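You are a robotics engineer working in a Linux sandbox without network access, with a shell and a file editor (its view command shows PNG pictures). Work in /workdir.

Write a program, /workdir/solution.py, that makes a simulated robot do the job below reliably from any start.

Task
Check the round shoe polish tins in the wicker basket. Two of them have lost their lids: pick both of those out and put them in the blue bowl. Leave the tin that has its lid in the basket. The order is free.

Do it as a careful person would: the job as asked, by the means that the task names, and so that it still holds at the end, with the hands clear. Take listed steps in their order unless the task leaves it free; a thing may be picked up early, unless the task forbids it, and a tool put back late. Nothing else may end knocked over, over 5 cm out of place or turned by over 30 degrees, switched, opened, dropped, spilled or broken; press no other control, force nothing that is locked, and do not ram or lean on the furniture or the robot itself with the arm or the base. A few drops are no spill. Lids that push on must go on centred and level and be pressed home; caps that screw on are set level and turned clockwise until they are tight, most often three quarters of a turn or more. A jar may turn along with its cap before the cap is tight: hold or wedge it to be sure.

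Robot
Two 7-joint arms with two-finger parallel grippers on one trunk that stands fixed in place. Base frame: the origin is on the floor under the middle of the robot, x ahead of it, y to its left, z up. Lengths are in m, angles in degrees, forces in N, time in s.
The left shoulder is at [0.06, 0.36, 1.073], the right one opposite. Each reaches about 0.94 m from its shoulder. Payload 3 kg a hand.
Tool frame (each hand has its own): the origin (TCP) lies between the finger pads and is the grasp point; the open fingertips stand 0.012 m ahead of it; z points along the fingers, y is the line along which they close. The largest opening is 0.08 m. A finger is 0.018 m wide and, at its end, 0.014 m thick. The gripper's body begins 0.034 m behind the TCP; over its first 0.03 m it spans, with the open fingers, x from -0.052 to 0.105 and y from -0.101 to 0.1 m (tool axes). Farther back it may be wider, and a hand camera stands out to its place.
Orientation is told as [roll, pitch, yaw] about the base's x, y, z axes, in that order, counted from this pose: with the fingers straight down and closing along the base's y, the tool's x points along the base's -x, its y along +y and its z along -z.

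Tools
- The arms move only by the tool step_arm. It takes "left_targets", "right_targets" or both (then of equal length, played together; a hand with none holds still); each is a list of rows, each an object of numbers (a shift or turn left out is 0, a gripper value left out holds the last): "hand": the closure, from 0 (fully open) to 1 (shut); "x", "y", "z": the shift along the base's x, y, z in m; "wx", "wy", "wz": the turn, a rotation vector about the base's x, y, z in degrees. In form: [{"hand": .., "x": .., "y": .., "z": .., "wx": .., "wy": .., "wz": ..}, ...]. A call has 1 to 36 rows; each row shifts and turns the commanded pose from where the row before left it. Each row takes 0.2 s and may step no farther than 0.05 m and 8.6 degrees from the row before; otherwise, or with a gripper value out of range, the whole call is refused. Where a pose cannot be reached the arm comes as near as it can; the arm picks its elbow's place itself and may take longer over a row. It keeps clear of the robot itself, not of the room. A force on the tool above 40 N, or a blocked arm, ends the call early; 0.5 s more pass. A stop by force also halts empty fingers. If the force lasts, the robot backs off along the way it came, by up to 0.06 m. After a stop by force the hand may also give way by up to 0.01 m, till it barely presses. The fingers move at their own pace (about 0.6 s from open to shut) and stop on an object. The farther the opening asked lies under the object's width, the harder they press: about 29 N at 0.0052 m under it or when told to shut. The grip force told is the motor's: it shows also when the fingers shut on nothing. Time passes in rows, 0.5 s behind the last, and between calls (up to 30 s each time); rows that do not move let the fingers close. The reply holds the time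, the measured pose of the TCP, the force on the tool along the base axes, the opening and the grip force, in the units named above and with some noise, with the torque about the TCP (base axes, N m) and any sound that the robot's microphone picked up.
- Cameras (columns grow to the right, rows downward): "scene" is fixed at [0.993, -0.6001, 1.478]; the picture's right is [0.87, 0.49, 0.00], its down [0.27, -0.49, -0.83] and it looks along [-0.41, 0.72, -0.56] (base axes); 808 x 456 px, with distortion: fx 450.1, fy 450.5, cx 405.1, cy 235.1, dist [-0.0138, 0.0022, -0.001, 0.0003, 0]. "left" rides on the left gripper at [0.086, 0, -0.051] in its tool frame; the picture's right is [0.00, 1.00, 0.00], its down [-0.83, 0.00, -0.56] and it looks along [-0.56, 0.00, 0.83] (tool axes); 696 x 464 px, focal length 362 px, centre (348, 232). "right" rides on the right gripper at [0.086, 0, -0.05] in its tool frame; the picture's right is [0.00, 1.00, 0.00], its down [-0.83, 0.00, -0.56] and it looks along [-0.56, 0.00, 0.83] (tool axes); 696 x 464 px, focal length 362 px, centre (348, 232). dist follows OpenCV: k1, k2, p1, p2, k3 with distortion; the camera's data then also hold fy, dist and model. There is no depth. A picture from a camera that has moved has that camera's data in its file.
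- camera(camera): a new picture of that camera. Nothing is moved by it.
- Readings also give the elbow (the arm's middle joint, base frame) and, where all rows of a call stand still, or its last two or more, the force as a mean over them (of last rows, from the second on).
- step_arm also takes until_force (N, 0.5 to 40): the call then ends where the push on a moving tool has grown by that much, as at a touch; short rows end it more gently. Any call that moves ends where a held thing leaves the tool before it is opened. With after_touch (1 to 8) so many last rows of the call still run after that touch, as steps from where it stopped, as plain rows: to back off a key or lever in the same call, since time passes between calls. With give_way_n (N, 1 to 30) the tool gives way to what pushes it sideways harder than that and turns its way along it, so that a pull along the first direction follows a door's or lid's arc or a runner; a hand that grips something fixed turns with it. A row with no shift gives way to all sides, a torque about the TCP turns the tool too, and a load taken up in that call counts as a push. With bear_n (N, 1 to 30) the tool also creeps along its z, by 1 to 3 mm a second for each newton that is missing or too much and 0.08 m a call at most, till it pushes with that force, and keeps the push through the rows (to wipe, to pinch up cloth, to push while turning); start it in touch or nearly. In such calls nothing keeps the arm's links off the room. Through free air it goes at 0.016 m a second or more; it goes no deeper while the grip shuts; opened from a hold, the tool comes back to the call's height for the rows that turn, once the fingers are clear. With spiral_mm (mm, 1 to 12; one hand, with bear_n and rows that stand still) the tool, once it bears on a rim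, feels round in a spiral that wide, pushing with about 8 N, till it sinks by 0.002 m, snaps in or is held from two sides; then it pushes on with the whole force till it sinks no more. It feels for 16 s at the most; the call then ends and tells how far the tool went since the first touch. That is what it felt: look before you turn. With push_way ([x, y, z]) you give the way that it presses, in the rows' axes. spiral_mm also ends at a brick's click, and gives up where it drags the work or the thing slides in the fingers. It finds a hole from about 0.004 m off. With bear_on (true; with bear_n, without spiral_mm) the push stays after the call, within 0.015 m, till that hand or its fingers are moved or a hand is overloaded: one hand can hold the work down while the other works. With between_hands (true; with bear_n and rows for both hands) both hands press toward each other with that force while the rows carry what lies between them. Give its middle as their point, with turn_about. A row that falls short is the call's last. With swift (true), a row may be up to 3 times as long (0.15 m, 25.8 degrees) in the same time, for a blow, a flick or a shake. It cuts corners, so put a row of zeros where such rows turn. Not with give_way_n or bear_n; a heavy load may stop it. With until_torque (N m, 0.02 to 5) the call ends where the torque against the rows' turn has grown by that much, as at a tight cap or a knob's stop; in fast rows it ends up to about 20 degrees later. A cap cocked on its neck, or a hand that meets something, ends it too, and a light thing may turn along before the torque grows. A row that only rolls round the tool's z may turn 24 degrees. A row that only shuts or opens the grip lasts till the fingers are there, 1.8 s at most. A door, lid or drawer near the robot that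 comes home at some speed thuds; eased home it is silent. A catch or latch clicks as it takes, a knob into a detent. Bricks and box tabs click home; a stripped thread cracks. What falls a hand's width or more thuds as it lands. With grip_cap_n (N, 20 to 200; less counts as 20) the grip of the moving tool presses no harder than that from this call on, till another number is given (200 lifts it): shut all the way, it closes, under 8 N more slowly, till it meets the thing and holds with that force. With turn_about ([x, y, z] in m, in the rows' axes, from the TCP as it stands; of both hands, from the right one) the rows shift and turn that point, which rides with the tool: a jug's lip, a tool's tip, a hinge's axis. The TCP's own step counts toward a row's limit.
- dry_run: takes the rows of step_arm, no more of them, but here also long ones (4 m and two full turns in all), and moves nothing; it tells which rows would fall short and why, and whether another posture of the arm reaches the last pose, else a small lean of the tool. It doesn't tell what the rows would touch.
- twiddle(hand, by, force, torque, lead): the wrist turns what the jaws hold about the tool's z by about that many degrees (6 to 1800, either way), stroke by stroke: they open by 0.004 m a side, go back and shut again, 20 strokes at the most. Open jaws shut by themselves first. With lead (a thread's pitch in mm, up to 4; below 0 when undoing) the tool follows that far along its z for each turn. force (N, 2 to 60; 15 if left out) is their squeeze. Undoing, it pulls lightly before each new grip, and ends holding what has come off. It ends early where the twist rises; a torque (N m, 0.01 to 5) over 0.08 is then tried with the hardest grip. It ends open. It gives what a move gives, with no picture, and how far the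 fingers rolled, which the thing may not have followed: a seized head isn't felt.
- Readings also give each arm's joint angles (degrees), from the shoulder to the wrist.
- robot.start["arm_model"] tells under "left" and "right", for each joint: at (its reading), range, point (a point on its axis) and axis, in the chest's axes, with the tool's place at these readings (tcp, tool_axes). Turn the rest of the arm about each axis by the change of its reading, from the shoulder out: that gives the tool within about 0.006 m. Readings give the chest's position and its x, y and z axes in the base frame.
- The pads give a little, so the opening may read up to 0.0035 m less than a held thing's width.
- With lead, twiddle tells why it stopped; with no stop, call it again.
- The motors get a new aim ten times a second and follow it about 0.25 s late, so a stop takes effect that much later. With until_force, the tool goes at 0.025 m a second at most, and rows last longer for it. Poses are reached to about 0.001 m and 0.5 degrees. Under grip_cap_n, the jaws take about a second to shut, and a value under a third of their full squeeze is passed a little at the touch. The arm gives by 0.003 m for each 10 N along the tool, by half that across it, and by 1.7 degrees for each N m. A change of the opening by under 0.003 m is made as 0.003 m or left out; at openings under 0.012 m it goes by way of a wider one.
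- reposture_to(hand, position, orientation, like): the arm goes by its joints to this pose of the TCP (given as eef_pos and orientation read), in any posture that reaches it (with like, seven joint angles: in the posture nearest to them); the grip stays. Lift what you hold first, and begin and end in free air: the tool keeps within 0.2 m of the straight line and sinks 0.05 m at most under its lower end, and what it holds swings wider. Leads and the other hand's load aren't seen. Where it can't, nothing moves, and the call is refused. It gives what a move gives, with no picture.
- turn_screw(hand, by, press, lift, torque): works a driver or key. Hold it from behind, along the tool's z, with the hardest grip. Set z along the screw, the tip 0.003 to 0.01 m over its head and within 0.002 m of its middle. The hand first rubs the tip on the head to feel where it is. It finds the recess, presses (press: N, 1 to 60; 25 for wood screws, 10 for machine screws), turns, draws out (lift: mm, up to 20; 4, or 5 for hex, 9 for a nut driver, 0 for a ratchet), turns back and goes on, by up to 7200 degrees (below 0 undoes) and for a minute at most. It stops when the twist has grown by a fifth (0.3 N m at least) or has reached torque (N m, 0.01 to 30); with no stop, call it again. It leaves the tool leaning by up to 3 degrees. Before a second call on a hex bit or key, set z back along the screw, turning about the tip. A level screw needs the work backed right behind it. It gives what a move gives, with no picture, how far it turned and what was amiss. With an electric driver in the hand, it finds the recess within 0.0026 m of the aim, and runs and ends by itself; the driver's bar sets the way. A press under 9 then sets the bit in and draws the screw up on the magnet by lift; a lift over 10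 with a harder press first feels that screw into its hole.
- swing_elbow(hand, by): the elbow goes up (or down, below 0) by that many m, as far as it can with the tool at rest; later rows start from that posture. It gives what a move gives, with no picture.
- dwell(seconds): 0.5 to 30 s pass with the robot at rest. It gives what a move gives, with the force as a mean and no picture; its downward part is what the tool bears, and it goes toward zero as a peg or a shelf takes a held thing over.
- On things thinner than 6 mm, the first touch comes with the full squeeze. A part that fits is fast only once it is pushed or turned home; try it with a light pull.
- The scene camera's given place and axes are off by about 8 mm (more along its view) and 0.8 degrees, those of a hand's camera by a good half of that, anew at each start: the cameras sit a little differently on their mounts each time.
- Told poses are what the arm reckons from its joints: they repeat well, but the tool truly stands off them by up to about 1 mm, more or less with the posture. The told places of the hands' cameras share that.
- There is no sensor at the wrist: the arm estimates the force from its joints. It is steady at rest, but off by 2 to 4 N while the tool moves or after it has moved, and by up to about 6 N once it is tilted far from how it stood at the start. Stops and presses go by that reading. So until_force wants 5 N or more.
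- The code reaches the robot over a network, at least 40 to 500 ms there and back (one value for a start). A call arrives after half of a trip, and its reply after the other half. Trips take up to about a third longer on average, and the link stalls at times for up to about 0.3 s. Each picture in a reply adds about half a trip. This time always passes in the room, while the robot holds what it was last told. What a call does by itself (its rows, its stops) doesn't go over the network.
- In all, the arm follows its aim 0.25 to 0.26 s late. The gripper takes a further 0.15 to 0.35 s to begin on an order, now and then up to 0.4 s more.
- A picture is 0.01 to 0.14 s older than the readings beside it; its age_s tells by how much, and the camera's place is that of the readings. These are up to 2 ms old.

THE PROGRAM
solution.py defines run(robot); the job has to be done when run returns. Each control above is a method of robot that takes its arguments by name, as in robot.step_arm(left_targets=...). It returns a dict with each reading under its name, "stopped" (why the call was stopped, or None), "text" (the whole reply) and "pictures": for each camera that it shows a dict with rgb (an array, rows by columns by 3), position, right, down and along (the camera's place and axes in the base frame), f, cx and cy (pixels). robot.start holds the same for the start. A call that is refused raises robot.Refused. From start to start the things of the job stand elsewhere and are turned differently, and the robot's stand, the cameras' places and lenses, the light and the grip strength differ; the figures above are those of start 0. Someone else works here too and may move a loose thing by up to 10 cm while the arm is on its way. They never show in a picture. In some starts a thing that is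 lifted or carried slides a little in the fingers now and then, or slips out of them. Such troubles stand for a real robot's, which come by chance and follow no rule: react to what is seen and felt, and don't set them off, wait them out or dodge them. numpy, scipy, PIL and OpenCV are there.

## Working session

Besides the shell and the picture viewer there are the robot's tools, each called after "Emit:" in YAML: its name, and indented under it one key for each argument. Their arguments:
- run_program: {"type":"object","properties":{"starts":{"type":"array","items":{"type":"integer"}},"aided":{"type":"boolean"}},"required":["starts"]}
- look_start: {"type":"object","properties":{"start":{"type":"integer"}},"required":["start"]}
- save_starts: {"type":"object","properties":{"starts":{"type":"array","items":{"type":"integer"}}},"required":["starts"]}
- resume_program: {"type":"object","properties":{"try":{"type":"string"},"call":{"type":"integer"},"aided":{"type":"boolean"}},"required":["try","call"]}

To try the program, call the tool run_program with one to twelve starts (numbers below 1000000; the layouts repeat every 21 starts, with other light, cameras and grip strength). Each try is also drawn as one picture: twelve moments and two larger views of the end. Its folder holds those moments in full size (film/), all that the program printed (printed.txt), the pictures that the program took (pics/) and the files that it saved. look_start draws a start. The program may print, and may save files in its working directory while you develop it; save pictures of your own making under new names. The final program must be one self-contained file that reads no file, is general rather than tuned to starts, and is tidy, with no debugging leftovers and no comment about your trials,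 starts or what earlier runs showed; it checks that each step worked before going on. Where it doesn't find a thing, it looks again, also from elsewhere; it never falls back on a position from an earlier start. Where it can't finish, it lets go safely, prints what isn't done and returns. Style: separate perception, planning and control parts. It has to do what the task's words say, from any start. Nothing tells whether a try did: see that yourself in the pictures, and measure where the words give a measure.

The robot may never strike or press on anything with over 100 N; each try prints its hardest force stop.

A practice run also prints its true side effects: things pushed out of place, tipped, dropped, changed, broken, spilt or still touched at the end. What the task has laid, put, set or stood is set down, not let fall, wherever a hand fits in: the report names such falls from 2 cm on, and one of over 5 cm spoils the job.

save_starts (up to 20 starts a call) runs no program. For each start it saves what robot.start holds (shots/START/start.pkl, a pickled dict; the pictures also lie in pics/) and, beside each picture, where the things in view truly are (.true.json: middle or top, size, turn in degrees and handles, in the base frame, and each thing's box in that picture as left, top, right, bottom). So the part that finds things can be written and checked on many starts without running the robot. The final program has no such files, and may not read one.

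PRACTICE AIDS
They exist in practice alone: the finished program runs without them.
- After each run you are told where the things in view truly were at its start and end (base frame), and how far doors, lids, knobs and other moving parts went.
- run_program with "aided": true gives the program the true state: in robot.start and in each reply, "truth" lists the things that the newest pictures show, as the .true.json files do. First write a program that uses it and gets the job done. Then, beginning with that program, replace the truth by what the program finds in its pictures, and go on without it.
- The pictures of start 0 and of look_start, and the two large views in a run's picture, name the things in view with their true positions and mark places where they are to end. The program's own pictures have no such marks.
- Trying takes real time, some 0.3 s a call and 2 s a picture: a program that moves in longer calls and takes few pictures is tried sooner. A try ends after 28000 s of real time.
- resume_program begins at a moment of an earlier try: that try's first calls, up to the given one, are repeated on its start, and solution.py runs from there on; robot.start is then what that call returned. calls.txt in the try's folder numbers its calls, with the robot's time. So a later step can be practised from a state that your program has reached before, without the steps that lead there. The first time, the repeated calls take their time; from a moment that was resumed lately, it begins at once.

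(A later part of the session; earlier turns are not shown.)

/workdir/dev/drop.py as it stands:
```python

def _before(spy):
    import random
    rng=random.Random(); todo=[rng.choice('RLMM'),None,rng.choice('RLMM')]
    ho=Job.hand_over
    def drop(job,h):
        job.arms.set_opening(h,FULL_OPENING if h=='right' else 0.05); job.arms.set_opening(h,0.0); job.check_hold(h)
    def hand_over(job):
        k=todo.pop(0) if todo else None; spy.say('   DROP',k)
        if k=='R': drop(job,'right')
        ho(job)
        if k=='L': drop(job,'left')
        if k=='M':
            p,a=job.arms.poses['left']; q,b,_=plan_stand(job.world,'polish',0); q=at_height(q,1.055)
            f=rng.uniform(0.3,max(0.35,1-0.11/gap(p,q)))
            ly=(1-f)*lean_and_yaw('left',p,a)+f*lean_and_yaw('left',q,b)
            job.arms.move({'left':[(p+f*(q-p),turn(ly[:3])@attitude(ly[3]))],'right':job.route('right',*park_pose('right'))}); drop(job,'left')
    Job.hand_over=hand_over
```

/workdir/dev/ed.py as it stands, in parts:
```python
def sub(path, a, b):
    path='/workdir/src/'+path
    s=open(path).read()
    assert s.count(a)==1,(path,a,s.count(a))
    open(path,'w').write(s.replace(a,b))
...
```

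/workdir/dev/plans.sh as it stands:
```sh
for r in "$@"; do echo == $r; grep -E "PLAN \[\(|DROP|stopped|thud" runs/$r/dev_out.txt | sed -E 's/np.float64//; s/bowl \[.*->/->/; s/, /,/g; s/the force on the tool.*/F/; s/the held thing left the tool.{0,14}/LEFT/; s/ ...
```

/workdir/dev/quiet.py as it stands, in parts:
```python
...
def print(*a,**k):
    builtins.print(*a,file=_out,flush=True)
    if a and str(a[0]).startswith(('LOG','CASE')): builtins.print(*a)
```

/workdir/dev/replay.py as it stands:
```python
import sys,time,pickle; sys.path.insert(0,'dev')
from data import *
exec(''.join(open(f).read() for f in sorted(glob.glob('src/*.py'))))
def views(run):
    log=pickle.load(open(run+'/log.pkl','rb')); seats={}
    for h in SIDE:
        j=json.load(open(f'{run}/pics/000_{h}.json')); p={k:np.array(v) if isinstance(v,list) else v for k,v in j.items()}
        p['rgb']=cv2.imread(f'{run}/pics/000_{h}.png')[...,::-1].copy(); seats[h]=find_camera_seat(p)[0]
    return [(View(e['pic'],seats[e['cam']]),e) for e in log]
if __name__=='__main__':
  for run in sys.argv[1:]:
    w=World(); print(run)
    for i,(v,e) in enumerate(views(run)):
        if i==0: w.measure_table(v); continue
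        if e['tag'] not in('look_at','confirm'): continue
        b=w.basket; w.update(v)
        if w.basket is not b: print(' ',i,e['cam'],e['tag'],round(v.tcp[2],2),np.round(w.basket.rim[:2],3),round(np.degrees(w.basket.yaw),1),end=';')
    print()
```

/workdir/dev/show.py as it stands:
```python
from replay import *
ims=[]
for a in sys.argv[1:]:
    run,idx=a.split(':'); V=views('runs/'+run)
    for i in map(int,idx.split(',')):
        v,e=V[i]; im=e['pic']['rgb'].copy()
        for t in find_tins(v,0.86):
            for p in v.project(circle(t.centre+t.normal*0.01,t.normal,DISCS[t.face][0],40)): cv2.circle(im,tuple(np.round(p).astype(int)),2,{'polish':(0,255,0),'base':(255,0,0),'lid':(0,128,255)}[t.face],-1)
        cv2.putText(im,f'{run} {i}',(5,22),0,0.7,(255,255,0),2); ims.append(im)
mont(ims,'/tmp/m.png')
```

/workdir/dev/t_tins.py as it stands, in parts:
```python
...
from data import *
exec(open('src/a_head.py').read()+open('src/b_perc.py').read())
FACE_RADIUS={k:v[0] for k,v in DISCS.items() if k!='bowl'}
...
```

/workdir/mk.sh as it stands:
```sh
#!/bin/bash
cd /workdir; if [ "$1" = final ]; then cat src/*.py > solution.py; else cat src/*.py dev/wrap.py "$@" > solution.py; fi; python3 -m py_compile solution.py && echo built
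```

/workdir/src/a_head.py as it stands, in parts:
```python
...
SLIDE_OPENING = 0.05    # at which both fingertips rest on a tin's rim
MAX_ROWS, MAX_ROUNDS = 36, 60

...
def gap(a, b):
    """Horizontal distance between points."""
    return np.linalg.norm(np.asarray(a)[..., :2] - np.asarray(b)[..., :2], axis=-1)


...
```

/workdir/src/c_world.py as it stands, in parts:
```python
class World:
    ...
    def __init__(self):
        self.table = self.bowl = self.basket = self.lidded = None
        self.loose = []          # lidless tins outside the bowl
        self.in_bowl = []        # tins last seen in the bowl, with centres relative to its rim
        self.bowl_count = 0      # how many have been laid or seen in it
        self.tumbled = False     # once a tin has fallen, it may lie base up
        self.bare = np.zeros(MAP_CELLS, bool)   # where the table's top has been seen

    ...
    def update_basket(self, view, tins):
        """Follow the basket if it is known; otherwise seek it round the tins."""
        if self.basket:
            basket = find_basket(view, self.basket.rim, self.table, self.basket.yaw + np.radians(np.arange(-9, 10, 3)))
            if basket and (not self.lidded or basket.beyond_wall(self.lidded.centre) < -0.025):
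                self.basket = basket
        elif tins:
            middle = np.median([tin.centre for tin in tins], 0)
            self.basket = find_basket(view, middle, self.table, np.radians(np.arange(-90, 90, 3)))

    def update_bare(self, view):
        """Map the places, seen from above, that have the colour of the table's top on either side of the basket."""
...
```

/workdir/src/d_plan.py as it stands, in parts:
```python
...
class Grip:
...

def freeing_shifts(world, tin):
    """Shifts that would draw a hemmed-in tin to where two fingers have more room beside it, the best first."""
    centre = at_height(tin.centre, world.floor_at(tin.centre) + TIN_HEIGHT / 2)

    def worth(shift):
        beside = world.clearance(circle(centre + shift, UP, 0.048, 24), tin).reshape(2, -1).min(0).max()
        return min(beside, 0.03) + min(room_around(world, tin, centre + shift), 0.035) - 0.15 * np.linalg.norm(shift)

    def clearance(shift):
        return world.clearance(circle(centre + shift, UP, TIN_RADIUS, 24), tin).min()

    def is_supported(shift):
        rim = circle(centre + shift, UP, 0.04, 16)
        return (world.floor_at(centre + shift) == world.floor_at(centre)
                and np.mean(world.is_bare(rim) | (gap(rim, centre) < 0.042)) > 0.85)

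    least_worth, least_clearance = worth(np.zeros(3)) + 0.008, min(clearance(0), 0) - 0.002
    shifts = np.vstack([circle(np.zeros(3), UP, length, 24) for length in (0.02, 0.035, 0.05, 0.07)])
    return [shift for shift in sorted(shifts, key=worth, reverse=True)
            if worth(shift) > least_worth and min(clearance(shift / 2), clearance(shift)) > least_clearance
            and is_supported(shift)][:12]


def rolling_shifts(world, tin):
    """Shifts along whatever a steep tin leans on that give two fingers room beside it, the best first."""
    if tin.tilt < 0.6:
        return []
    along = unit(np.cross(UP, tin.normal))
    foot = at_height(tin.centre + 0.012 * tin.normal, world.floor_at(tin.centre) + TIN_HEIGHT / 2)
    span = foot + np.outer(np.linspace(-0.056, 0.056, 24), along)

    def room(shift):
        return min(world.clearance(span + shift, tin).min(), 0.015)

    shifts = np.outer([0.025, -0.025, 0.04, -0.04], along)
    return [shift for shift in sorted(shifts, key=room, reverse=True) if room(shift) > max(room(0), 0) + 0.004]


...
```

```bash
cd /workdir && bash dev/plans.sh 034_start243 | cut -c1-185; python3 - <<'E'
import pickle,numpy as np
for r in ('034_start243','034_start232'):
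    L=pickle.load(open(f'/workdir/runs/{r}/log.pkl','rb')); last={}
    for i,e in enumerate(L):
        for t in e['truth'] or []:
            if t['name'] in('welcome basket','black shoe polish tin','drip bowl'):
                c=np.array(t['centre'])
                if t['name'] not in last or np.linalg.norm(c-last[t['name']])>0.002: print(r,i,e['tag'],t['name'],c,t['yaw']); last[t['name']]=c
E
```

```text
== 034_start243
   PLAN [('polish',[0.748,-0.094,0.875],0,False),('polish',[0.781,-0.17,0.875],0,False)] -> ('right','offer',-45,0,0,(0.3),None)
   PLAN [('polish',[0.781,-0.17,0.876],0,False),('polish',[0.724,-0.074,0.874],0,False)] -> ('right','offer',15,0,0,(0.0),None)
   DROP M
   PLAN [('polish',[0.802,-0.062,0.895],38,False),('polish',[0.724,-0.075,0.873],0,False)] -> ('right','slide',91,-5,0,(5.9),([-8.37306706e-03,-6.94974226e-02]))
42 t76 slide R 18 [0.8014,-0.0619,0.9266] [0,-5,91] w 0.05 F [0,0,0] stopped in row 18 (right hand): F
   PLAN [('polish',[0.722,-0.115,0.874],0,False),('polish',[0.8,-0.123,0.874],0,False)] -> ('right','slide',22,0,0.018,(7.7),([-2.60750183e-02,-6.49622461e-02]))
51 t95 slide R 24 [0.7814,-0.1309,0.8972] [0,0,23] w 0.05 F [0,1,0] stopped in row 24 (right hand): F
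   PLAN [('polish',[0.717,-0.137,0.874],0,False),('polish',[0.776,-0.184,0.876],0,False)] -> ('right','offer',0,0,0,(0.1),None)
   DROP None
   PLAN [('polish',[0.717,-0.137,0.875],0,False)] -> ('right','slide',8,0,0,(5.1),([ 3.24811231e-02,-1.30375091e-02]))
88 t161 slide R 24 [0.7172,-0.1382,0.8972] [0,0,7] w 0.05 F [0,1,-1] stopped in row 24 (right hand): F
   PLAN [('polish',[0.749,-0.149,0.875],0,False)] -> ('right','offer',30,0,0,(0.1),None)
   DROP M
   PLAN [('polish',[0.741,0.015,0.869],0,False)] -> ('right','slide',90,-12,0.018,(9.3),([ 5.59999999e-02,-4.20000001e-02]))
119 t221 slide R 25 [0.7398,-0.0054,0.9161] [0,-12,90] w 0.05 F [0,0,0] stopped in row 21 (right hand): F
   PLAN [('polish',[0.741,0.015,0.869],0,False)] -> ('right','slide',97,-12,0.018,(9.3),([ 5.59999999e-02,-4.20000001e-02]))
127 t238 slide R 25 [0.7421,-0.005,0.9144] [0,-12,98] w 0.05 F [0,0,0] stopped in row 21 (right hand): F
   PLAN [('polish',[0.741,0.015,0.869],0,False)] -> ('right','slide',90,-12,0.018,(9.3),([ 5.59999999e-02,-4.20000001e-02]))
135 t256 slide R 25 [0.7398,-0.0027,0.8931] [0,-12,90] w 0.05 F [0,0,0] stopped in row 25 (right hand): F
   PLAN [('polish',[0.795,-0.025,0.87],0,False)] -> ('right','offer',75,-5,0.006,(1.7),None)
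   DROP None
034_start243 0 look_at drip bowl [0.733 0.118 0.915] -91.0
034_start243 0 look_at welcome basket [ 0.762 -0.15   0.882] -90.0
034_start243 0 look_at black shoe polish tin [ 0.724 -0.228  0.875] -90.0
034_start243 12 look_at welcome basket [ 0.749 -0.194  0.882] -98.0
034_start243 12 look_at black shoe polish tin [ 0.701 -0.266  0.875] -98.0
034_start243 31 look_at drip bowl [0.734 0.12  0.915] -91.0
034_start232 0 look_at drip bowl [0.71  0.133 0.915] 79.0
034_start232 0 look_at welcome basket [ 0.747 -0.2    0.882] -90.0
034_start232 0 look_at black shoe polish tin [ 0.709 -0.278  0.875] -90.0
034_start232 11 look_at drip bowl [0.711 0.135 0.915] 79.0
034_start232 21 look_at drip bowl [0.712 0.144 0.915] 82.0
```

```bash
cd /workdir && grep -E "^(3[89]|4[0-7]) " runs/034_start243/dev_out.txt | cut -c1-150; python3 - <<'E'
import pickle,numpy as np,glob,re
for f in sorted(glob.glob('/workdir/runs/0[23]*/log.pkl')):
    r=f.split('/')[-2]
    L=pickle.load(open(f,'rb')); last={}; out=[]
    try: txt=open(f.replace('log.pkl','dev_out.txt')).read()
    except: txt=''
    for i,e in enumerate(L):
        for t in e.get('truth') or []:
            if t['name'] in('welcome basket','black shoe polish tin','drip bowl'):
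                c=np.array(t['centre']); n=t['name']
                if n in last and np.linalg.norm(c-last[n])>0.004: out.append((i,n[:7],np.round(c-last[n],3)[:2].tolist()))
                last[n]=c
    ns=len(re.findall(r"-> \('\w+', 'slide'",txt)); nd=len(re.findall(r"-> \('\w+', 'drag'",txt))
    if out or ns or nd: print(r,'slides',ns,'drags',nd,out)
E
python3 dev/show.py 034_start243:10,11,12
```

```text
38 find_next_grip>look_at LOOK right #10 [0.724, -0.075, 0.875]/0 [0.733, 0.118, 0.915]/0 [0.801, -0.063, 0.895]/39
39 t70 come_above>travel R 6 [0.7956, -0.0718, 1.0047] [0, -5, 91] w 0.0799 F [0, 0, -1] 
40 come_above>confirm LOOK right #11 [0.724, -0.075, 0.875]/0 [0.733, 0.118, 0.915]/0 [0.801, -0.063, 0.895]/39
41 t72 slide R 1 [0.7958, -0.072, 1.0045] [0, -5, 91] w 0.05 F [0, 0, -1] 
42 t76 slide R 18 [0.8014, -0.0619, 0.9266] [0, -5, 91] w 0.05 F [0, 0, 0] stopped in row 18 (right hand): the force on the tool changed by as mu
43 t80 slide R 18 [0.794, -0.132, 0.9173] [-1, -5, 91] w 0.0507 F [4, 1, 8] 
44 t81 slide R 2 [0.7923, -0.137, 0.9611] [0, -5, 91] w 0.05 F [-1, 0, -1] 
45 t82 slide R 1 [0.7922, -0.137, 0.9605] [0, -5, 91] w 0.0799 F [-1, 0, -1] 
46 t85 find_next_grip>look_at>travel R 14 [0.7685, -0.132, 1.058] [0, 0, 0] w 0.0799 F [0, 0, 1] 
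47 find_next_grip>look_at LOOK right #12 [0.721, -0.115, 0.875]/0 [0.733, 0.118, 0.915]/0 [0.798, -0.124, 0.875]/0
020_start30 slides 0 drags 13 [(22, 'welcome', [0.012, 0.006]), (22, 'black s', [0.006, 0.008])]
022_start30 slides 1 drags 0 []
023_start12 slides 1 drags 0 []
023_start18 slides 1 drags 0 [(19, 'welcome', [0.004, -0.001])]
023_start2 slides 3 drags 0 []
023_start3 slides 1 drags 0 []
023_start5 slides 1 drags 0 []
025_start2 slides 1 drags 0 []
026_start7 slides 2 drags 0 []
027_start12 slides 1 drags 0 []
028_start25 slides 1 drags 0 []
028_start27 slides 3 drags 0 []
028_start29 slides 3 drags 0 []
028_start32 slides 3 drags 0 []
028_start34 slides 1 drags 0 []
028_start36 slides 1 drags 0 [(6, 'drip bo', [0.001, 0.005])]
028_start38 slides 0 drags 0 [(22, 'black s', [0.0, 0.008])]
028_start40 slides 3 drags 0 [(19, 'drip bo', [0.005, 0.016])]
029_start22 slides 5 drags 0 [(90, 'drip bo', [-0.001, 0.013])]
029_start26 slides 2 drags 0 []
029_start28 slides 1 drags 0 []
029_start31 slides 2 drags 0 []
029_start35 slides 2 drags 0 []
029_start39 slides 1 drags 0 []
029_start55 slides 1 drags 0 []
029_start61 slides 0 drags 0 [(18, 'drip bo', [0.005, 0.006])]
030_start19 slides 1 drags 0 []
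031_start39 slides 2 drags 0 [(6, 'welcome', [0.004, -0.001])]
033_start228 slides 1 drags 0 []
033_start231 slides 2 drags 0 []
034_start232 slides 4 drags 0 [(21, 'drip bo', [0.001, 0.009])]
034_start233 slides 2 drags 0 []
034_start234 slides 2 drags 0 []
034_start243 slides 6 drags 0 [(12, 'welcome', [-0.013, -0.044]), (12, 'black s', [-0.023, -0.038])]
034_start247 slides 1 drags 0 []
```

View /tmp/m.png

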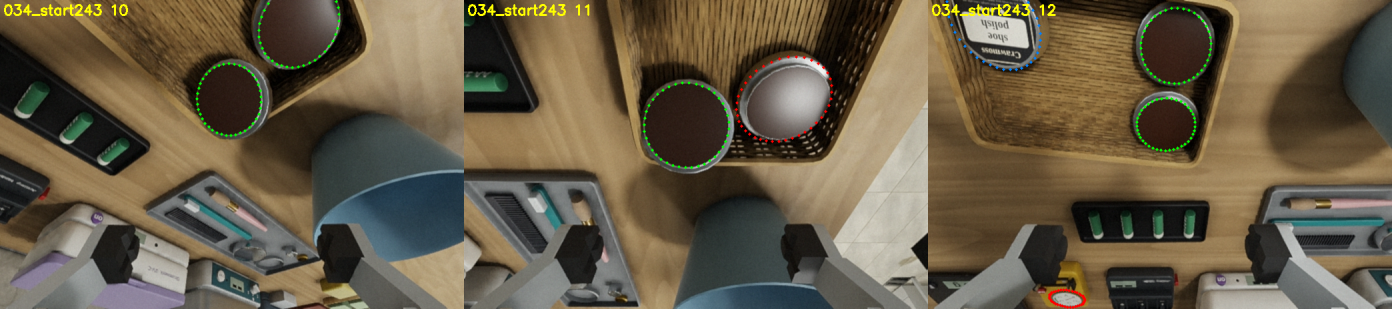

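```bash
cd /workdir && python3 - <<'E'
import sys; sys.path.insert(0,'dev')
from ed import *
sub('c_world.py','''        self.loose = []          # lidless''','''        self.basket_home = None  # where the basket's rim was first seen
        self.loose = []          # lidless''')
sub('c_world.py','''np.radians(np.arange(-90, 90, 3)))
''','''np.radians(np.arange(-90, 90, 3)))
            self.basket_home = self.basket and self.basket.rim
''')
sub('d_plan.py','''def freeing_shifts(world, tin):''','''def spares_basket(world, tin, shift):
    """Whether the basket stays near its place even if a leaning tin, which may be wedged in it, drags it along."""
    astray = gap(world.basket.rim, world.basket_home)
    return tin.is_level or gap(world.basket.rim + shift, world.basket_home) < max(BASKET_PLAY, astray)


def freeing_shifts(world, tin):''')
sub('d_plan.py','''            and is_supported(shift)][:12]''','''            and is_supported(shift) and spares_basket(world, tin, shift)][:12]''')
sub('d_plan.py','''    shifts = np.outer([0.025, -0.025, 0.04, -0.04], along)
    return [shift for shift in sorted(shifts, key=room, reverse=True) if room(shift) > max(room(0), 0) + 0.004]''','''    return [shift for shift in sorted(np.outer([0.025, -0.025, 0.035, -0.035], along), key=room, reverse=True)
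            if room(shift) > max(room(0), 0) + 0.004 and spares_basket(world, tin, shift)]''')
sub('a_head.py','''MAX_ROWS, MAX_ROUNDS''','''BASKET_PLAY = 0.038     # how far from its place the basket may be dragged at worst
MAX_ROWS, MAX_ROUNDS''')
E
grep -n "World()" dev/*.py | head; OMP_NUM_THREADS=1 python3 /tmp/t39.py | sed -n '2p;$p'; ./mk.sh dev/resume.py; grep -E "^(3[0-7]) " runs/034_start243/dev_out.txt | cut -c1-130
```

```text
dev/replay.py:12:    w=World(); print(run)
dev/t_bare.py:4:    V=views('runs/'+run); w=World(); t0=time.time(); n=0
dev/t_plan.py:9:    w=World(); w.table=0.86; w.bowl=Bowl(at_height(g('drip bowl')[0],0.971))
[array([-0.00059832, -0.03499489,  0.        ]), array([-0.00042737, -0.02499635,  0.        ])]
('right', 'slide', array([-0.00059832, -0.03499489,  0.        ]))
built
30 t54 hand_over L 1 [0.7484, -0.0466, 1.029] [-28, 0, 0] w 0.0496 F [0, 2, 2] 
31 t56 hand_over L 1 [0.7485, -0.0465, 1.029] [-28, 0, 0] w 0.0 F [0, 2, 2] 
32 t56 hand_over>check_hold L 1 [0.7485, -0.0466, 1.029] [-28, 0, 0] w 0.0 F [0, 2, 2] 
33 t58 recover>free_hands L 1 [0.7485, -0.0465, 1.029] [-28, 0, 0] w 0.0799 F [0, 2, 2] 
34 t62 find_next_grip>look_at>travel>park L 14 [0.4802, 0.3995, 1.2027] [0, 0, 0] w 0.0799 F [-2, 2, 2] 
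35 t65 find_next_grip>look_at>travel R 12 [0.7217, -0.0471, 1.0572] [0, 0, 0] w 0.0799 F [-1, 0, 0] 
36 find_next_grip>look_at LOOK right #9 [0.724, -0.075, 0.875]/0 [0.733, 0.118, 0.915]/0 [0.801, -0.063, 0.895]/39
37 t68 find_next_grip>look_at>travel R 8 [0.7894, -0.0821, 1.0498] [0, -10, 52] w 0.0799 F [0, 0, -1] 
```

Emit:
resume_program:
  try: "034_start243"
  call: 35
  aided: true

```text
start 243: the program ran to its end; ended at 234 s after 96 calls; force stops 0; side effects: none; picture: runs/035_start243/film.png
truly, at the start (base frame, m): brown shoe polish tin middle [0.747, -0.095, 0.875], turned -90.0 degrees; drip bowl middle [0.733, 0.118, 0.915], turned -91.0 degrees; brown shoe polish tin middle [0.78, -0.17, 0.875], turned -90.0 degrees; black shoe polish tin lid middle [0.724, -0.228, 0.883], turned -90.0 degrees; black shoe polish tin middle [0.724, -0.228, 0.875], turned -90.0 degrees
truly, at the end (base frame, m): brown shoe polish tin middle [0.724, 0.108, 0.874], turned 11.0 degrees; drip bowl middle [0.733, 0.118, 0.915], turned -91.0 degrees; brown shoe polish tin middle [0.722, 0.098, 0.894], turned 9.0 degrees; black shoe polish tin lid middle [0.726, -0.229, 0.883], turned -91.0 degrees; black shoe polish tin middle [0.726, -0.229, 0.875], turned -91.0 degrees
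truly, parts that move: UV steriliser start button slides from 0 (shut) to 2 (open) mm: -0 at the start, -0 to -0 on the way, -0 at the end; battery charger switch turns from -7 (shut) to 7 (open) degrees: -7 at the start, -7 to -7 on the way, -7 at the end; battery tester spring contact slides from 0 (shut) to 2 (open) mm: -0 at the start, -0 to -0 on the way, -0 at the end
Done: both lidless tins are in the bowl.
```

```bash
cd /workdir && bash dev/plans.sh 035_start243 | cut -c1-170; rm -rf src_v7; cp -r src src_v7; ./mk.sh dev/drop.py
```

```text
== 035_start243
   PLAN [('polish',[0.802,-0.062,0.895],39,False),('polish',[0.724,-0.075,0.873],0,False)] -> ('left','slide',-23,-12,-0.018,(9.0),([ 4.94974742e-03,-3.46482323e-02]))
14 t106 slide L 24 [0.7391,-0.081,0.8987] [0,-12,-22] w 0.05 F [0,1,2] stopped in row 24 (left hand): F
   PLAN [('polish',[0.804,-0.075,0.875],0,False),('polish',[0.729,-0.109,0.874],0,False)] -> ('right','offer',0,0,0,(0.1),None)
   PLAN [('polish',[0.804,-0.074,0.875],0,False)] -> ('right','slide',45,0,0.018,(7.8),([-3.93305366e-02,-3.08724616e-02, 1.29409523e-11]))
52 t176 slide R 23 [0.7921,-0.0874,0.8972] [0,0,45] w 0.05 F [0,1,-1] stopped in row 23 (right hand): F
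   PLAN [('polish',[0.765,-0.105,0.876],0,False)] -> ('right','offer',38,0,0,(0.1),None)
built
```

Emit:
run_program:
  starts: [252,256,258,260,265,269,270,271]
  aided: true

```text
start 252: the program ran to its end; ended at 245 s after 114 calls; force stops 0; side effects: brown shoe polish tin was dropped, not set down; brown shoe polish tin was let fall 7 cm into its place; picture: runs/036_start252/film.png
truly, at the start (base frame, m): brown shoe polish tin middle [0.806, -0.095, 0.875], turned -90.0 degrees; drip bowl middle [0.777, 0.233, 0.915], turned 155.0 degrees; brown shoe polish tin middle [0.839, -0.17, 0.875], turned -90.0 degrees; black shoe polish tin lid middle [0.783, -0.228, 0.883], turned -90.0 degrees; black shoe polish tin middle [0.783, -0.228, 0.875], turned -90.0 degrees; welcome basket middle [0.821, -0.15, 0.882], turned -90.0 degrees
truly, at the end (base frame, m): drip bowl middle [0.776, 0.232, 0.915], turned 155.0 degrees; brown shoe polish tin middle [0.765, -0.095, 0.896], turned -112.0 degrees
truly, parts that move: ultrasonic cleaner start button slides from 0 (shut) to 2 (open) mm: -0 at the start, -0 to -0 on the way, -0 at the end; ultrasonic cleaner timer turns from 0 (shut) to 120 (open) degrees: 0 at the start, 0 to 0 on the way, 0 at the end; battery tester spring contact slides from 0 (shut) to 2 (open) mm: -0 at the start, -0 to -0 on the way, -0 at the end; UV steriliser start button slides from 0 (shut) to 2 (open) mm: -0 at the start, -0 to -0 on the way, -0 at the end; battery charger switch turns from -7 (shut) to 7 (open) degrees: -7 at the start, -7 to -7 on the way, -7 at the end; battery charger spring contact slides from 0 (shut) to 2 (open) mm: -0 at the start, -0 to -0 on the way, -0 at the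 end; battery tester test button slides from 0 (shut) to 2 (open) mm: -0 at the start, -0 to -0 on the way, -0 at the end
Trying again: the tin is not where it was.
Trying again: the tin slipped out of the right hand.
Not done: 1 lidless tin(s) not known to be in the bowl.

start 256: the program ran to its end; ended at 212 s after 101 calls; force stops 0; side effects: none; picture: runs/036_start256/film.png
truly, at the start (base frame, m): brown shoe polish tin middle [0.7, -0.145, 0.875], turned -90.0 degrees; drip bowl middle [0.739, 0.24, 0.915], turned 86.0 degrees; brown shoe polish tin middle [0.733, -0.22, 0.875], turned -90.0 degrees; black shoe polish tin lid middle [0.677, -0.278, 0.883], turned -90.0 degrees; black shoe polish tin middle [0.677, -0.278, 0.875], turned -90.0 degrees; welcome basket middle [0.715, -0.2, 0.882], turned -90.0 degrees
truly, at the end (base frame, m): brown shoe polish tin middle [0.742, 0.252, 0.894], turned 22.0 degrees; drip bowl middle [0.739, 0.24, 0.915], turned 86.0 degrees; brown shoe polish tin middle [0.753, 0.235, 0.874], turned -37.0 degrees; black shoe polish tin lid middle [0.677, -0.277, 0.883], turned -90.0 degrees; black shoe polish tin middle [0.677, -0.277, 0.875], turned -90.0 degrees; medicine cabinet door middle [0.451, -0.803, 1.385], turned to 0.0 degrees (shut 0.0, open 95.0)
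truly, parts that move: medicine cabinet door turns from 0 (shut) to 95 (open) degrees: 0 at the start, 0 to 0 on the way, 0 at the end; battery charger switch turns from -7 (shut) to 7 (open) degrees: -7 at the start, -7 to -7 on the way, -7 at the end; ultrasonic cleaner start button slides from 0 (shut) to 2 (open) mm: -0 at the start, -0 to -0 on the way, -0 at the end; ultrasonic cleaner timer turns from 0 (shut) to 120 (open) degrees: 0 at the start, 0 to 0 on the way, 0 at the end
Trying again: the tin slipped out of the left hand.
Trying again: the tin slipped out of the right hand.
Done: both lidless tins are in the bowl.

start 258: the program ran to its end; ended at 250 s after 111 calls; force stops 0; side effects: none; picture: runs/036_start258/film.png
truly, at the start (base frame, m): brown shoe polish tin middle [0.696, -0.095, 0.875], turned -90.0 degrees; drip bowl middle [0.726, 0.294, 0.915], turned -108.0 degrees; brown shoe polish tin middle [0.729, -0.17, 0.875], turned -90.0 degrees; black shoe polish tin lid middle [0.673, -0.228, 0.883], turned -90.0 degrees; black shoe polish tin middle [0.673, -0.228, 0.875], turned -90.0 degrees; welcome basket middle [0.711, -0.15, 0.882], turned -90.0 degrees
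truly, at the end (base frame, m): drip bowl middle [0.726, 0.294, 0.915], turned -108.0 degrees; brown shoe polish tin middle [0.725, 0.293, 0.894], turned -33.0 degrees; black shoe polish tin lid middle [0.672, -0.228, 0.883], turned -90.0 degrees; black shoe polish tin middle [0.672, -0.228, 0.875], turned -90.0 degrees
truly, parts that move: ultrasonic cleaner timer turns from 0 (shut) to 120 (open) degrees: 0 at the start, 0 to 0 on the way, 0 at the end; ultrasonic cleaner start button slides from 0 (shut) to 2 (open) mm: -0 at the start, -0 to -0 on the way, -0 at the end
Trying again: the tin slipped out of the right hand.
Trying again: the tin slipped out of the left hand.
Done: both lidless tins are in the bowl.

start 260: the program ran to its end; ended at 289 s after 161 calls; force stops 0; side effects: none; picture: runs/036_start260/film.png
truly, at the start (base frame, m): brown shoe polish tin middle [0.678, -0.095, 0.875], turned -90.0 degrees; drip bowl middle [0.684, 0.259, 0.915], turned 122.0 degrees; brown shoe polish tin middle [0.711, -0.17, 0.875], turned -90.0 degrees; black shoe polish tin lid middle [0.655, -0.228, 0.883], turned -90.0 degrees; black shoe polish tin middle [0.655, -0.228, 0.875], turned -90.0 degrees; welcome basket middle [0.693, -0.15, 0.882], turned -90.0 degrees
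truly, at the end (base frame, m): brown shoe polish tin middle [0.679, 0.252, 0.894], turned 76.0 degrees; drip bowl middle [0.683, 0.256, 0.915], turned 123.0 degrees; brown shoe polish tin middle [0.667, 0.245, 0.874], turned 14.0 degrees; black shoe polish tin lid middle [0.658, -0.229, 0.883], turned -89.0 degrees; black shoe polish tin middle [0.658, -0.229, 0.875], turned -89.0 degrees
truly, parts that move: battery charger switch turns from -7 (shut) to 7 (open) degrees: -7 at the start, -7 to -7 on the way, -7 at the end; UV steriliser start button slides from 0 (shut) to 2 (open) mm: -0 at the start, -0 to -0 on the way, -0 at the end; ultrasonic cleaner start button slides from 0 (shut) to 2 (open) mm: -0 at the start, -0 to -0 on the way, -0 at the end; ultrasonic cleaner timer turns from 0 (shut) to 120 (open) degrees: 0 at the start, 0 to 0 on the way, 0 at the end
Trying again: the tin slipped out of the right hand.
Trying again: the tin slipped out of the right hand.
Trying again: the tin slipped out of the right hand.
Trying again: the tin slipped out of the right hand.
Trying again: the tin slipped out of the left hand.
Done: both lidless tins are in the bowl.

start 265: the program ran to its end; ended at 187 s after 96 calls; force stops 0; side effects: none; picture: runs/036_start265/film.png
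truly, at the start (base frame, m): brown shoe polish tin middle [0.765, -0.039, 0.875], turned -90.0 degrees; drip bowl middle [0.75, 0.218, 0.915], turned -122.0 degrees; brown shoe polish tin middle [0.798, -0.114, 0.875], turned -90.0 degrees; black shoe polish tin lid middle [0.742, -0.172, 0.883], turned -90.0 degrees; black shoe polish tin middle [0.742, -0.172, 0.875], turned -90.0 degrees; welcome basket middle [0.78, -0.094, 0.882], turned -90.0 degrees
truly, at the end (base frame, m): brown shoe polish tin middle [0.745, 0.218, 0.894], turned -73.0 degrees; drip bowl middle [0.75, 0.218, 0.915], turned -122.0 degrees; brown shoe polish tin middle [0.75, 0.212, 0.874], turned -34.0 degrees
truly, parts that move: ultrasonic cleaner start button slides from 0 (shut) to 2 (open) mm: -0 at the start, -0 to -0 on the way, -0 at the end; UV steriliser start button slides from 0 (shut) to 2 (open) mm: -0 at the start, -0 to -0 on the way, -0 at the end; battery charger spring contact slides from 0 (shut) to 2 (open) mm: -0 at the start, -0 to -0 on the way, -0 at the end; battery charger switch turns from -7 (shut) to 7 (open) degrees: -7 at the start, -7 to -7 on the way, -7 at the end
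Trying again: the tin slipped out of the right hand.
Trying again: the tin is not where it was.
Trying again: the tin slipped out of the right hand.
Done: both lidless tins are in the bowl.

start 269: the program ran to its end; ended at 310 s after 145 calls; force stops 0; side effects: none; picture: runs/036_start269/film.png
truly, at the start (base frame, m): brown shoe polish tin middle [0.675, -0.145, 0.875], turned -90.0 degrees; drip bowl middle [0.689, 0.235, 0.915], turned -31.0 degrees; brown shoe polish tin middle [0.708, -0.22, 0.875], turned -90.0 degrees; black shoe polish tin lid middle [0.652, -0.278, 0.883], turned -90.0 degrees; black shoe polish tin middle [0.652, -0.278, 0.875], turned -90.0 degrees; welcome basket middle [0.69, -0.2, 0.882], turned -90.0 degrees
truly, at the end (base frame, m): brown shoe polish tin middle [0.697, 0.233, 0.874], turned -56.0 degrees; drip bowl middle [0.689, 0.235, 0.915], turned -31.0 degrees; brown shoe polish tin middle [0.704, 0.244, 0.894], turned 7.0 degrees; black shoe polish tin lid middle [0.651, -0.279, 0.883], turned -90.0 degrees; black shoe polish tin middle [0.651, -0.279, 0.875], turned -90.0 degrees; welcome basket middle [0.69, -0.202, 0.882], turned -90.0 degrees; medicine cabinet door middle [0.401, -0.803, 1.385], turned to 0.0 degrees (shut 0.0, open 95.0)
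truly, parts that move: medicine cabinet door turns from 0 (shut) to 95 (open) degrees: 0 at the start, 0 to 0 on the way, 0 at the end; UV steriliser start button slides from 0 (shut) to 2 (open) mm: -0 at the start, -0 to -0 on the way, -0 at the end; ultrasonic cleaner start button slides from 0 (shut) to 2 (open) mm: -0 at the start, -0 to -0 on the way, -0 at the end; ultrasonic cleaner timer turns from 0 (shut) to 120 (open) degrees: 0 at the start, 0 to 0 on the way, 0 at the end
Trying again: the tin slipped out of the right hand.
Trying again: the tin slipped out of the left hand.
Trying again: the tin slipped out of the left hand.
Done: both lidless tins are in the bowl.

start 270: the program ran to its end; ended at 268 s after 137 calls; force stops 0; side effects: brown shoe polish tin was let fall 4 cm into its place; picture: runs/036_start270/film.png
truly, at the start (base frame, m): brown shoe polish tin middle [0.815, -0.173, 0.875], turned -90.0 degrees; drip bowl middle [0.799, 0.132, 0.915], turned -51.0 degrees; brown shoe polish tin middle [0.848, -0.248, 0.875], turned -90.0 degrees; black shoe polish tin lid middle [0.792, -0.306, 0.883], turned -90.0 degrees; black shoe polish tin middle [0.792, -0.306, 0.875], turned -90.0 degrees; welcome basket middle [0.83, -0.228, 0.882], turned -90.0 degrees
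truly, at the end (base frame, m): brown shoe polish tin middle [0.812, 0.131, 0.874], turned 10.0 degrees; drip bowl middle [0.799, 0.132, 0.915], turned -51.0 degrees; brown shoe polish tin middle [0.792, -0.121, 0.9], turned 10.0 degrees
truly, parts that move: battery tester spring contact slides from 0 (shut) to 2 (open) mm: -0 at the start, -0 to -0 on the way, -0 at the end; UV steriliser start button slides from 0 (shut) to 2 (open) mm: -0 at the start, -0 to -0 on the way, -0 at the end; battery charger switch turns from -7 (shut) to 7 (open) degrees: -7 at the start, -7 to -7 on the way, -7 at the end; ultrasonic cleaner timer turns from 0 (shut) to 120 (open) degrees: 0 at the start, 0 to 0 on the way, 0 at the end; battery tester test button slides from 0 (shut) to 2 (open) mm: -0 at the start, -0 to -0 on the way, -0 at the end
Trying again: the tin is not where it was.
Trying again: the tin slipped out of the left hand.
Trying again: the fingertips did not land on the tin.
Trying again: the hand did not get near the tin.
Trying again: the fingers met something on their way down.
Not done: 1 lidless tin(s) not known to be in the bowl.

start 271: the program ran to its end; ended at 298 s after 136 calls; force stops 0; side effects: none; picture: runs/036_start271/film.png
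truly, at the start (base frame, m): brown shoe polish tin middle [0.637, -0.045, 0.875], turned -90.0 degrees; drip bowl middle [0.68, 0.152, 0.915], turned 171.0 degrees; brown shoe polish tin middle [0.67, -0.12, 0.875], turned -90.0 degrees; black shoe polish tin lid middle [0.614, -0.178, 0.883], turned -90.0 degrees; black shoe polish tin middle [0.614, -0.178, 0.875], turned -90.0 degrees; welcome basket middle [0.652, -0.1, 0.882], turned -90.0 degrees; tap aerator middle [0.827, 0.35, 0.872], turned -90.0 degrees; rechargeable cell middle [0.862, -0.179, 0.871], turned -90.0 degrees; make-up brush middle [0.819, 0.17, 0.872], turned -2.0 degrees
truly, at the end (base frame, m): brown shoe polish tin middle [0.684, 0.173, 0.894], turned 159.0 degrees; drip bowl middle [0.68, 0.152, 0.915], turned 171.0 degrees; brown shoe polish tin middle [0.676, 0.171, 0.874], turned 11.0 degrees; black shoe polish tin lid middle [0.614, -0.176, 0.883], turned -90.0 degrees; black shoe polish tin middle [0.614, -0.176, 0.875], turned -90.0 degrees
Trying again: the tin slipped out of the left hand.
Trying again: the tin slipped out of the right hand.
Done: both lidless tins are in the bowl.
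```

```bash
cd /workdir; bash dev/plans.sh 036_start252 036_start270 | cut -c1-160; for r in 036_start252 036_start270; do grep LOOK runs/$r/dev_out.txt | sed -E 's/find_next_grip>//; s/\[0.7[0-9]*, 0.[12][0-9]*, 0.915\]\/0//' | awk '{k=$0; sub(/^[^[]*/,"",k); if(k!=p) print; p=k}' | cut -c1-130 | tail -8; done
```

```text
== 036_start252
   PLAN [('polish',[0.839,-0.169,0.877],0,False),('polish',[0.806,-0.094,0.876],0,False)] -> ('right','offer',-45,0,0,(0.3),None)
   PLAN [('polish',[0.839,-0.17,0.877],0,False),('polish',[0.832,-0.078,0.876],0,False)] -> ('right','offer',38,0,0.006,(1.0),None)
   DROP R
   PLAN [('polish',[0.84,-0.075,0.877],0,False)] -> ('right','slide',60,-12,0,(6.5),([-1.30375091e-02,-3.24811231e-02]))
31 t70 slide R 24 [0.8398,-0.0751,0.8988] [0,-12,60] w 0.05 F [1,2,-1] stopped in row 24 (right hand): F
   PLAN [('polish',[0.831,-0.103,0.878],0,False)] -> ('right','offer',30,-5,0,(0.6),None)
   DROP None
== 036_start270
   PLAN [('polish',[0.814,-0.171,0.875],0,False),('polish',[0.848,-0.247,0.875],0,False)] -> ('right','offer',-45,0,0,(0.3),None)
   PLAN [('polish',[0.848,-0.248,0.875],0,False),('polish',[0.844,-0.163,0.875],0,False)] -> ('right','offer',37,0,0,(0.2),None)
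   DROP M
   PLAN [('polish',[0.848,-0.168,0.872],0,False)] -> ('right','slide',37,-5,0,(5.6),([-2.1000000e-02,-2.8000000e-02, 2.1431319e-27]))
40 t79 slide R 23 [0.8461,-0.1674,0.9069] [0,-5,37] w 0.0499 F [1,-1,0] stopped in row 21 (right hand): F
   PLAN [('polish',[0.846,-0.166,0.874],0,False)] -> ('right','offer',52,-5,0.006,(1.6),None)
47 t92 take R 10 [0.8412,-0.1717,0.923] [0,-5,53] w 0.08 F [2,0,2] stopped in row 10 (right hand): F
   PLAN [('polish',[0.846,-0.165,0.874],0,False)] -> ('right','slide',-30,-5,0,(5.8),([-1.2000000e-02,-1.6000000e-02, 1.2246468e-27]))
53 t104 slide R 23 [0.8459,-0.1663,0.8981] [0,-5,-30] w 0.0499 F [2,1,2] stopped in row 23 (right hand): F
   PLAN [('polish',[0.835,-0.181,0.875],0,False)] -> ('right','offer',37,0,0,(0.1),None)
63 t120 take R 7 [0.8353,-0.1823,0.9036] [0,0,38] w 0.08 F [2,0,0] stopped in row 4 (right hand): F
   PLAN [('polish',[0.835,-0.179,0.874],0,False)] -> ('right','offer',-38,0,0,(0.3),None)
   DROP None
3 survey>look_at LOOK left #0 [0.806, -0.095, 0.875]/0  [0.839, -0.17, 0.875]/0
12 take>confirm LOOK right #4 [0.832, -0.079, 0.875]/0  [0.839, -0.17, 0.875]/0
27 look_at LOOK right #8 [0.84, -0.076, 0.875]/0  [0.76, -0.087, 0.898]/118
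36 look_at LOOK right #10 [0.831, -0.104, 0.875]/0  [0.765, -0.095, 0.896]/129
46 hand_over>hand_over LOOK right #13 [0.795, -0.118, 0.963]/40  [0.765, -0.095, 0.896]/129
52 lay_in_bowl>hover_over_bowl LOOK left #14 [0.781, 0.199, 1.028]/91  [0.765, -0.095, 0.896]/129
59 lay_in_bowl>inspect_bowl>look_at LOOK left #15 [0.791, 0.231, 0.874]/0  [0.765, -0.095, 0.896]/129
44 look_at LOOK right #11 [0.846, -0.167, 0.875]/0  [0.79, -0.128, 0.901]/101
49 look_at LOOK right #13 [0.846, -0.166, 0.875]/0  [0.791, -0.125, 0.899]/114
58 look_at LOOK right #15 [0.835, -0.182, 0.875]/0  [0.791, -0.126, 0.899]/114
62 take>confirm LOOK right #17 [0.835, -0.182, 0.875]/0  [0.794, -0.124, 0.9]/107
65 look_at LOOK right #18 [0.835, -0.18, 0.875]/0  [0.792, -0.121, 0.9]/105
75 hand_over>hand_over LOOK right #21 [0.79, -0.166, 0.967]/45  [0.792, -0.121, 0.9]/105
81 lay_in_bowl>hover_over_bowl LOOK left #22 [0.787, 0.102, 1.025]/91  [0.792, -0.121, 0.9]/105
88 lay_in_bowl>inspect_bowl>look_at LOOK left #23 [0.812, 0.131, 0.874]/0  [0.792, -0.121, 0.9]/105
```

```bash
cd /workdir && cat dev/show.py | head -20; grep -E "LOOK" runs/036_start252/dev_out.txt | grep -E "#(1[6-9]|2[0-9]) " | cut -c1-60 | tr '\n' ';'; python3 dev/show.py 036_start252:8,10,16,17,19,20 036_start270:11,15,24,25,27,28
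```

```text
from replay import *
ims=[]
for a in sys.argv[1:]:
    run,idx=a.split(':'); V=views('runs/'+run)
    for i in map(int,idx.split(',')):
        v,e=V[i]; im=e['pic']['rgb'].copy()
        for t in find_tins(v,0.86):
            for p in v.project(circle(t.centre+t.normal*0.01,t.normal,DISCS[t.face][0],40)): cv2.circle(im,tuple(np.round(p).astype(int)),2,{'polish':(0,255,0),'base':(255,0,0),'lid':(0,128,255)}[t.face],-1)
        cv2.putText(im,f'{run} {i}',(5,22),0,0.7,(255,255,0),2); ims.append(im)
mont(ims,'/tmp/m.png')
62 find_next_grip>look_at LOOK right #16 [0.791, 0.231, 0.87;64 find_next_grip>look_at LOOK right #17 [0.791, 0.231, 0.87;67 find_next_grip>inspect_bowl>look_at LOOK left #18 [0.791,;69 find_next_grip>look_at LOOK left #19 [0.791, 0.231, 0.874;71 find_next_grip>look_at LOOK left #20 [0.791, 0.231, 0.874;74 find_next_grip>look_at LOOK right #21 [0.791, 0.231, 0.87;77 find_next_grip>look_at LOOK left #22 [0.791, 0.231, 0.874;80 find_next_grip>look_at LOOK right #23 [0.791, 0.231, 0.87;82 find_next_grip>look_at LOOK right #24 [0.791, 0.231, 0.87;85 find_next_grip>look_at LOOK left #25 [0.791, 0.231, 0.874;87 find_next_grip>look_at LOOK left #26 [0.791, 0.231, 0.874;90 find_next_grip>look_at LOOK right #27 [0.791, 0.231, 0.87;93 find_next_grip>look_at LOOK left #28 [0.791, 0.231, 0.874;95 find_next_grip>look_at LOOK left #29 [0.791, 0.231, 0.874;
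```

View /tmp/m.png

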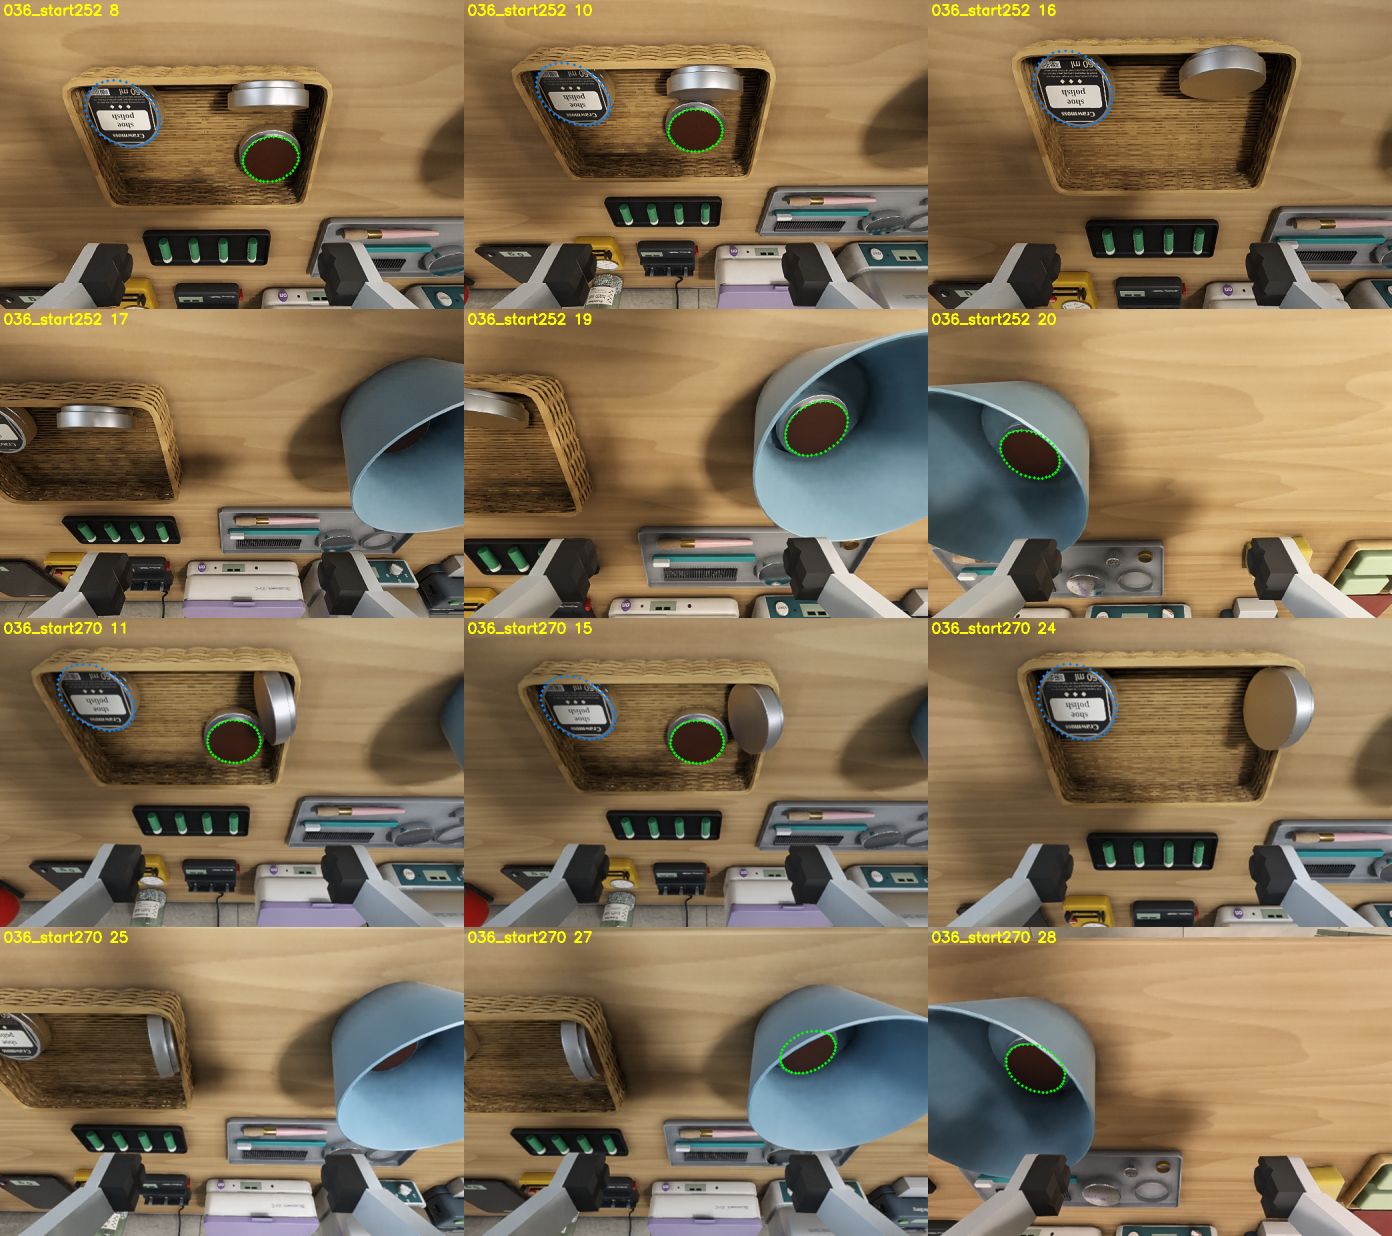

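```bash
cd /workdir && ./mk.sh final && cp solution.py dev/final_v7.py && tail -8 solution.py
```

```text
built


def run(robot):
    job = Job(robot)
    try:
        job.work()
    finally:
        job.finish()
```

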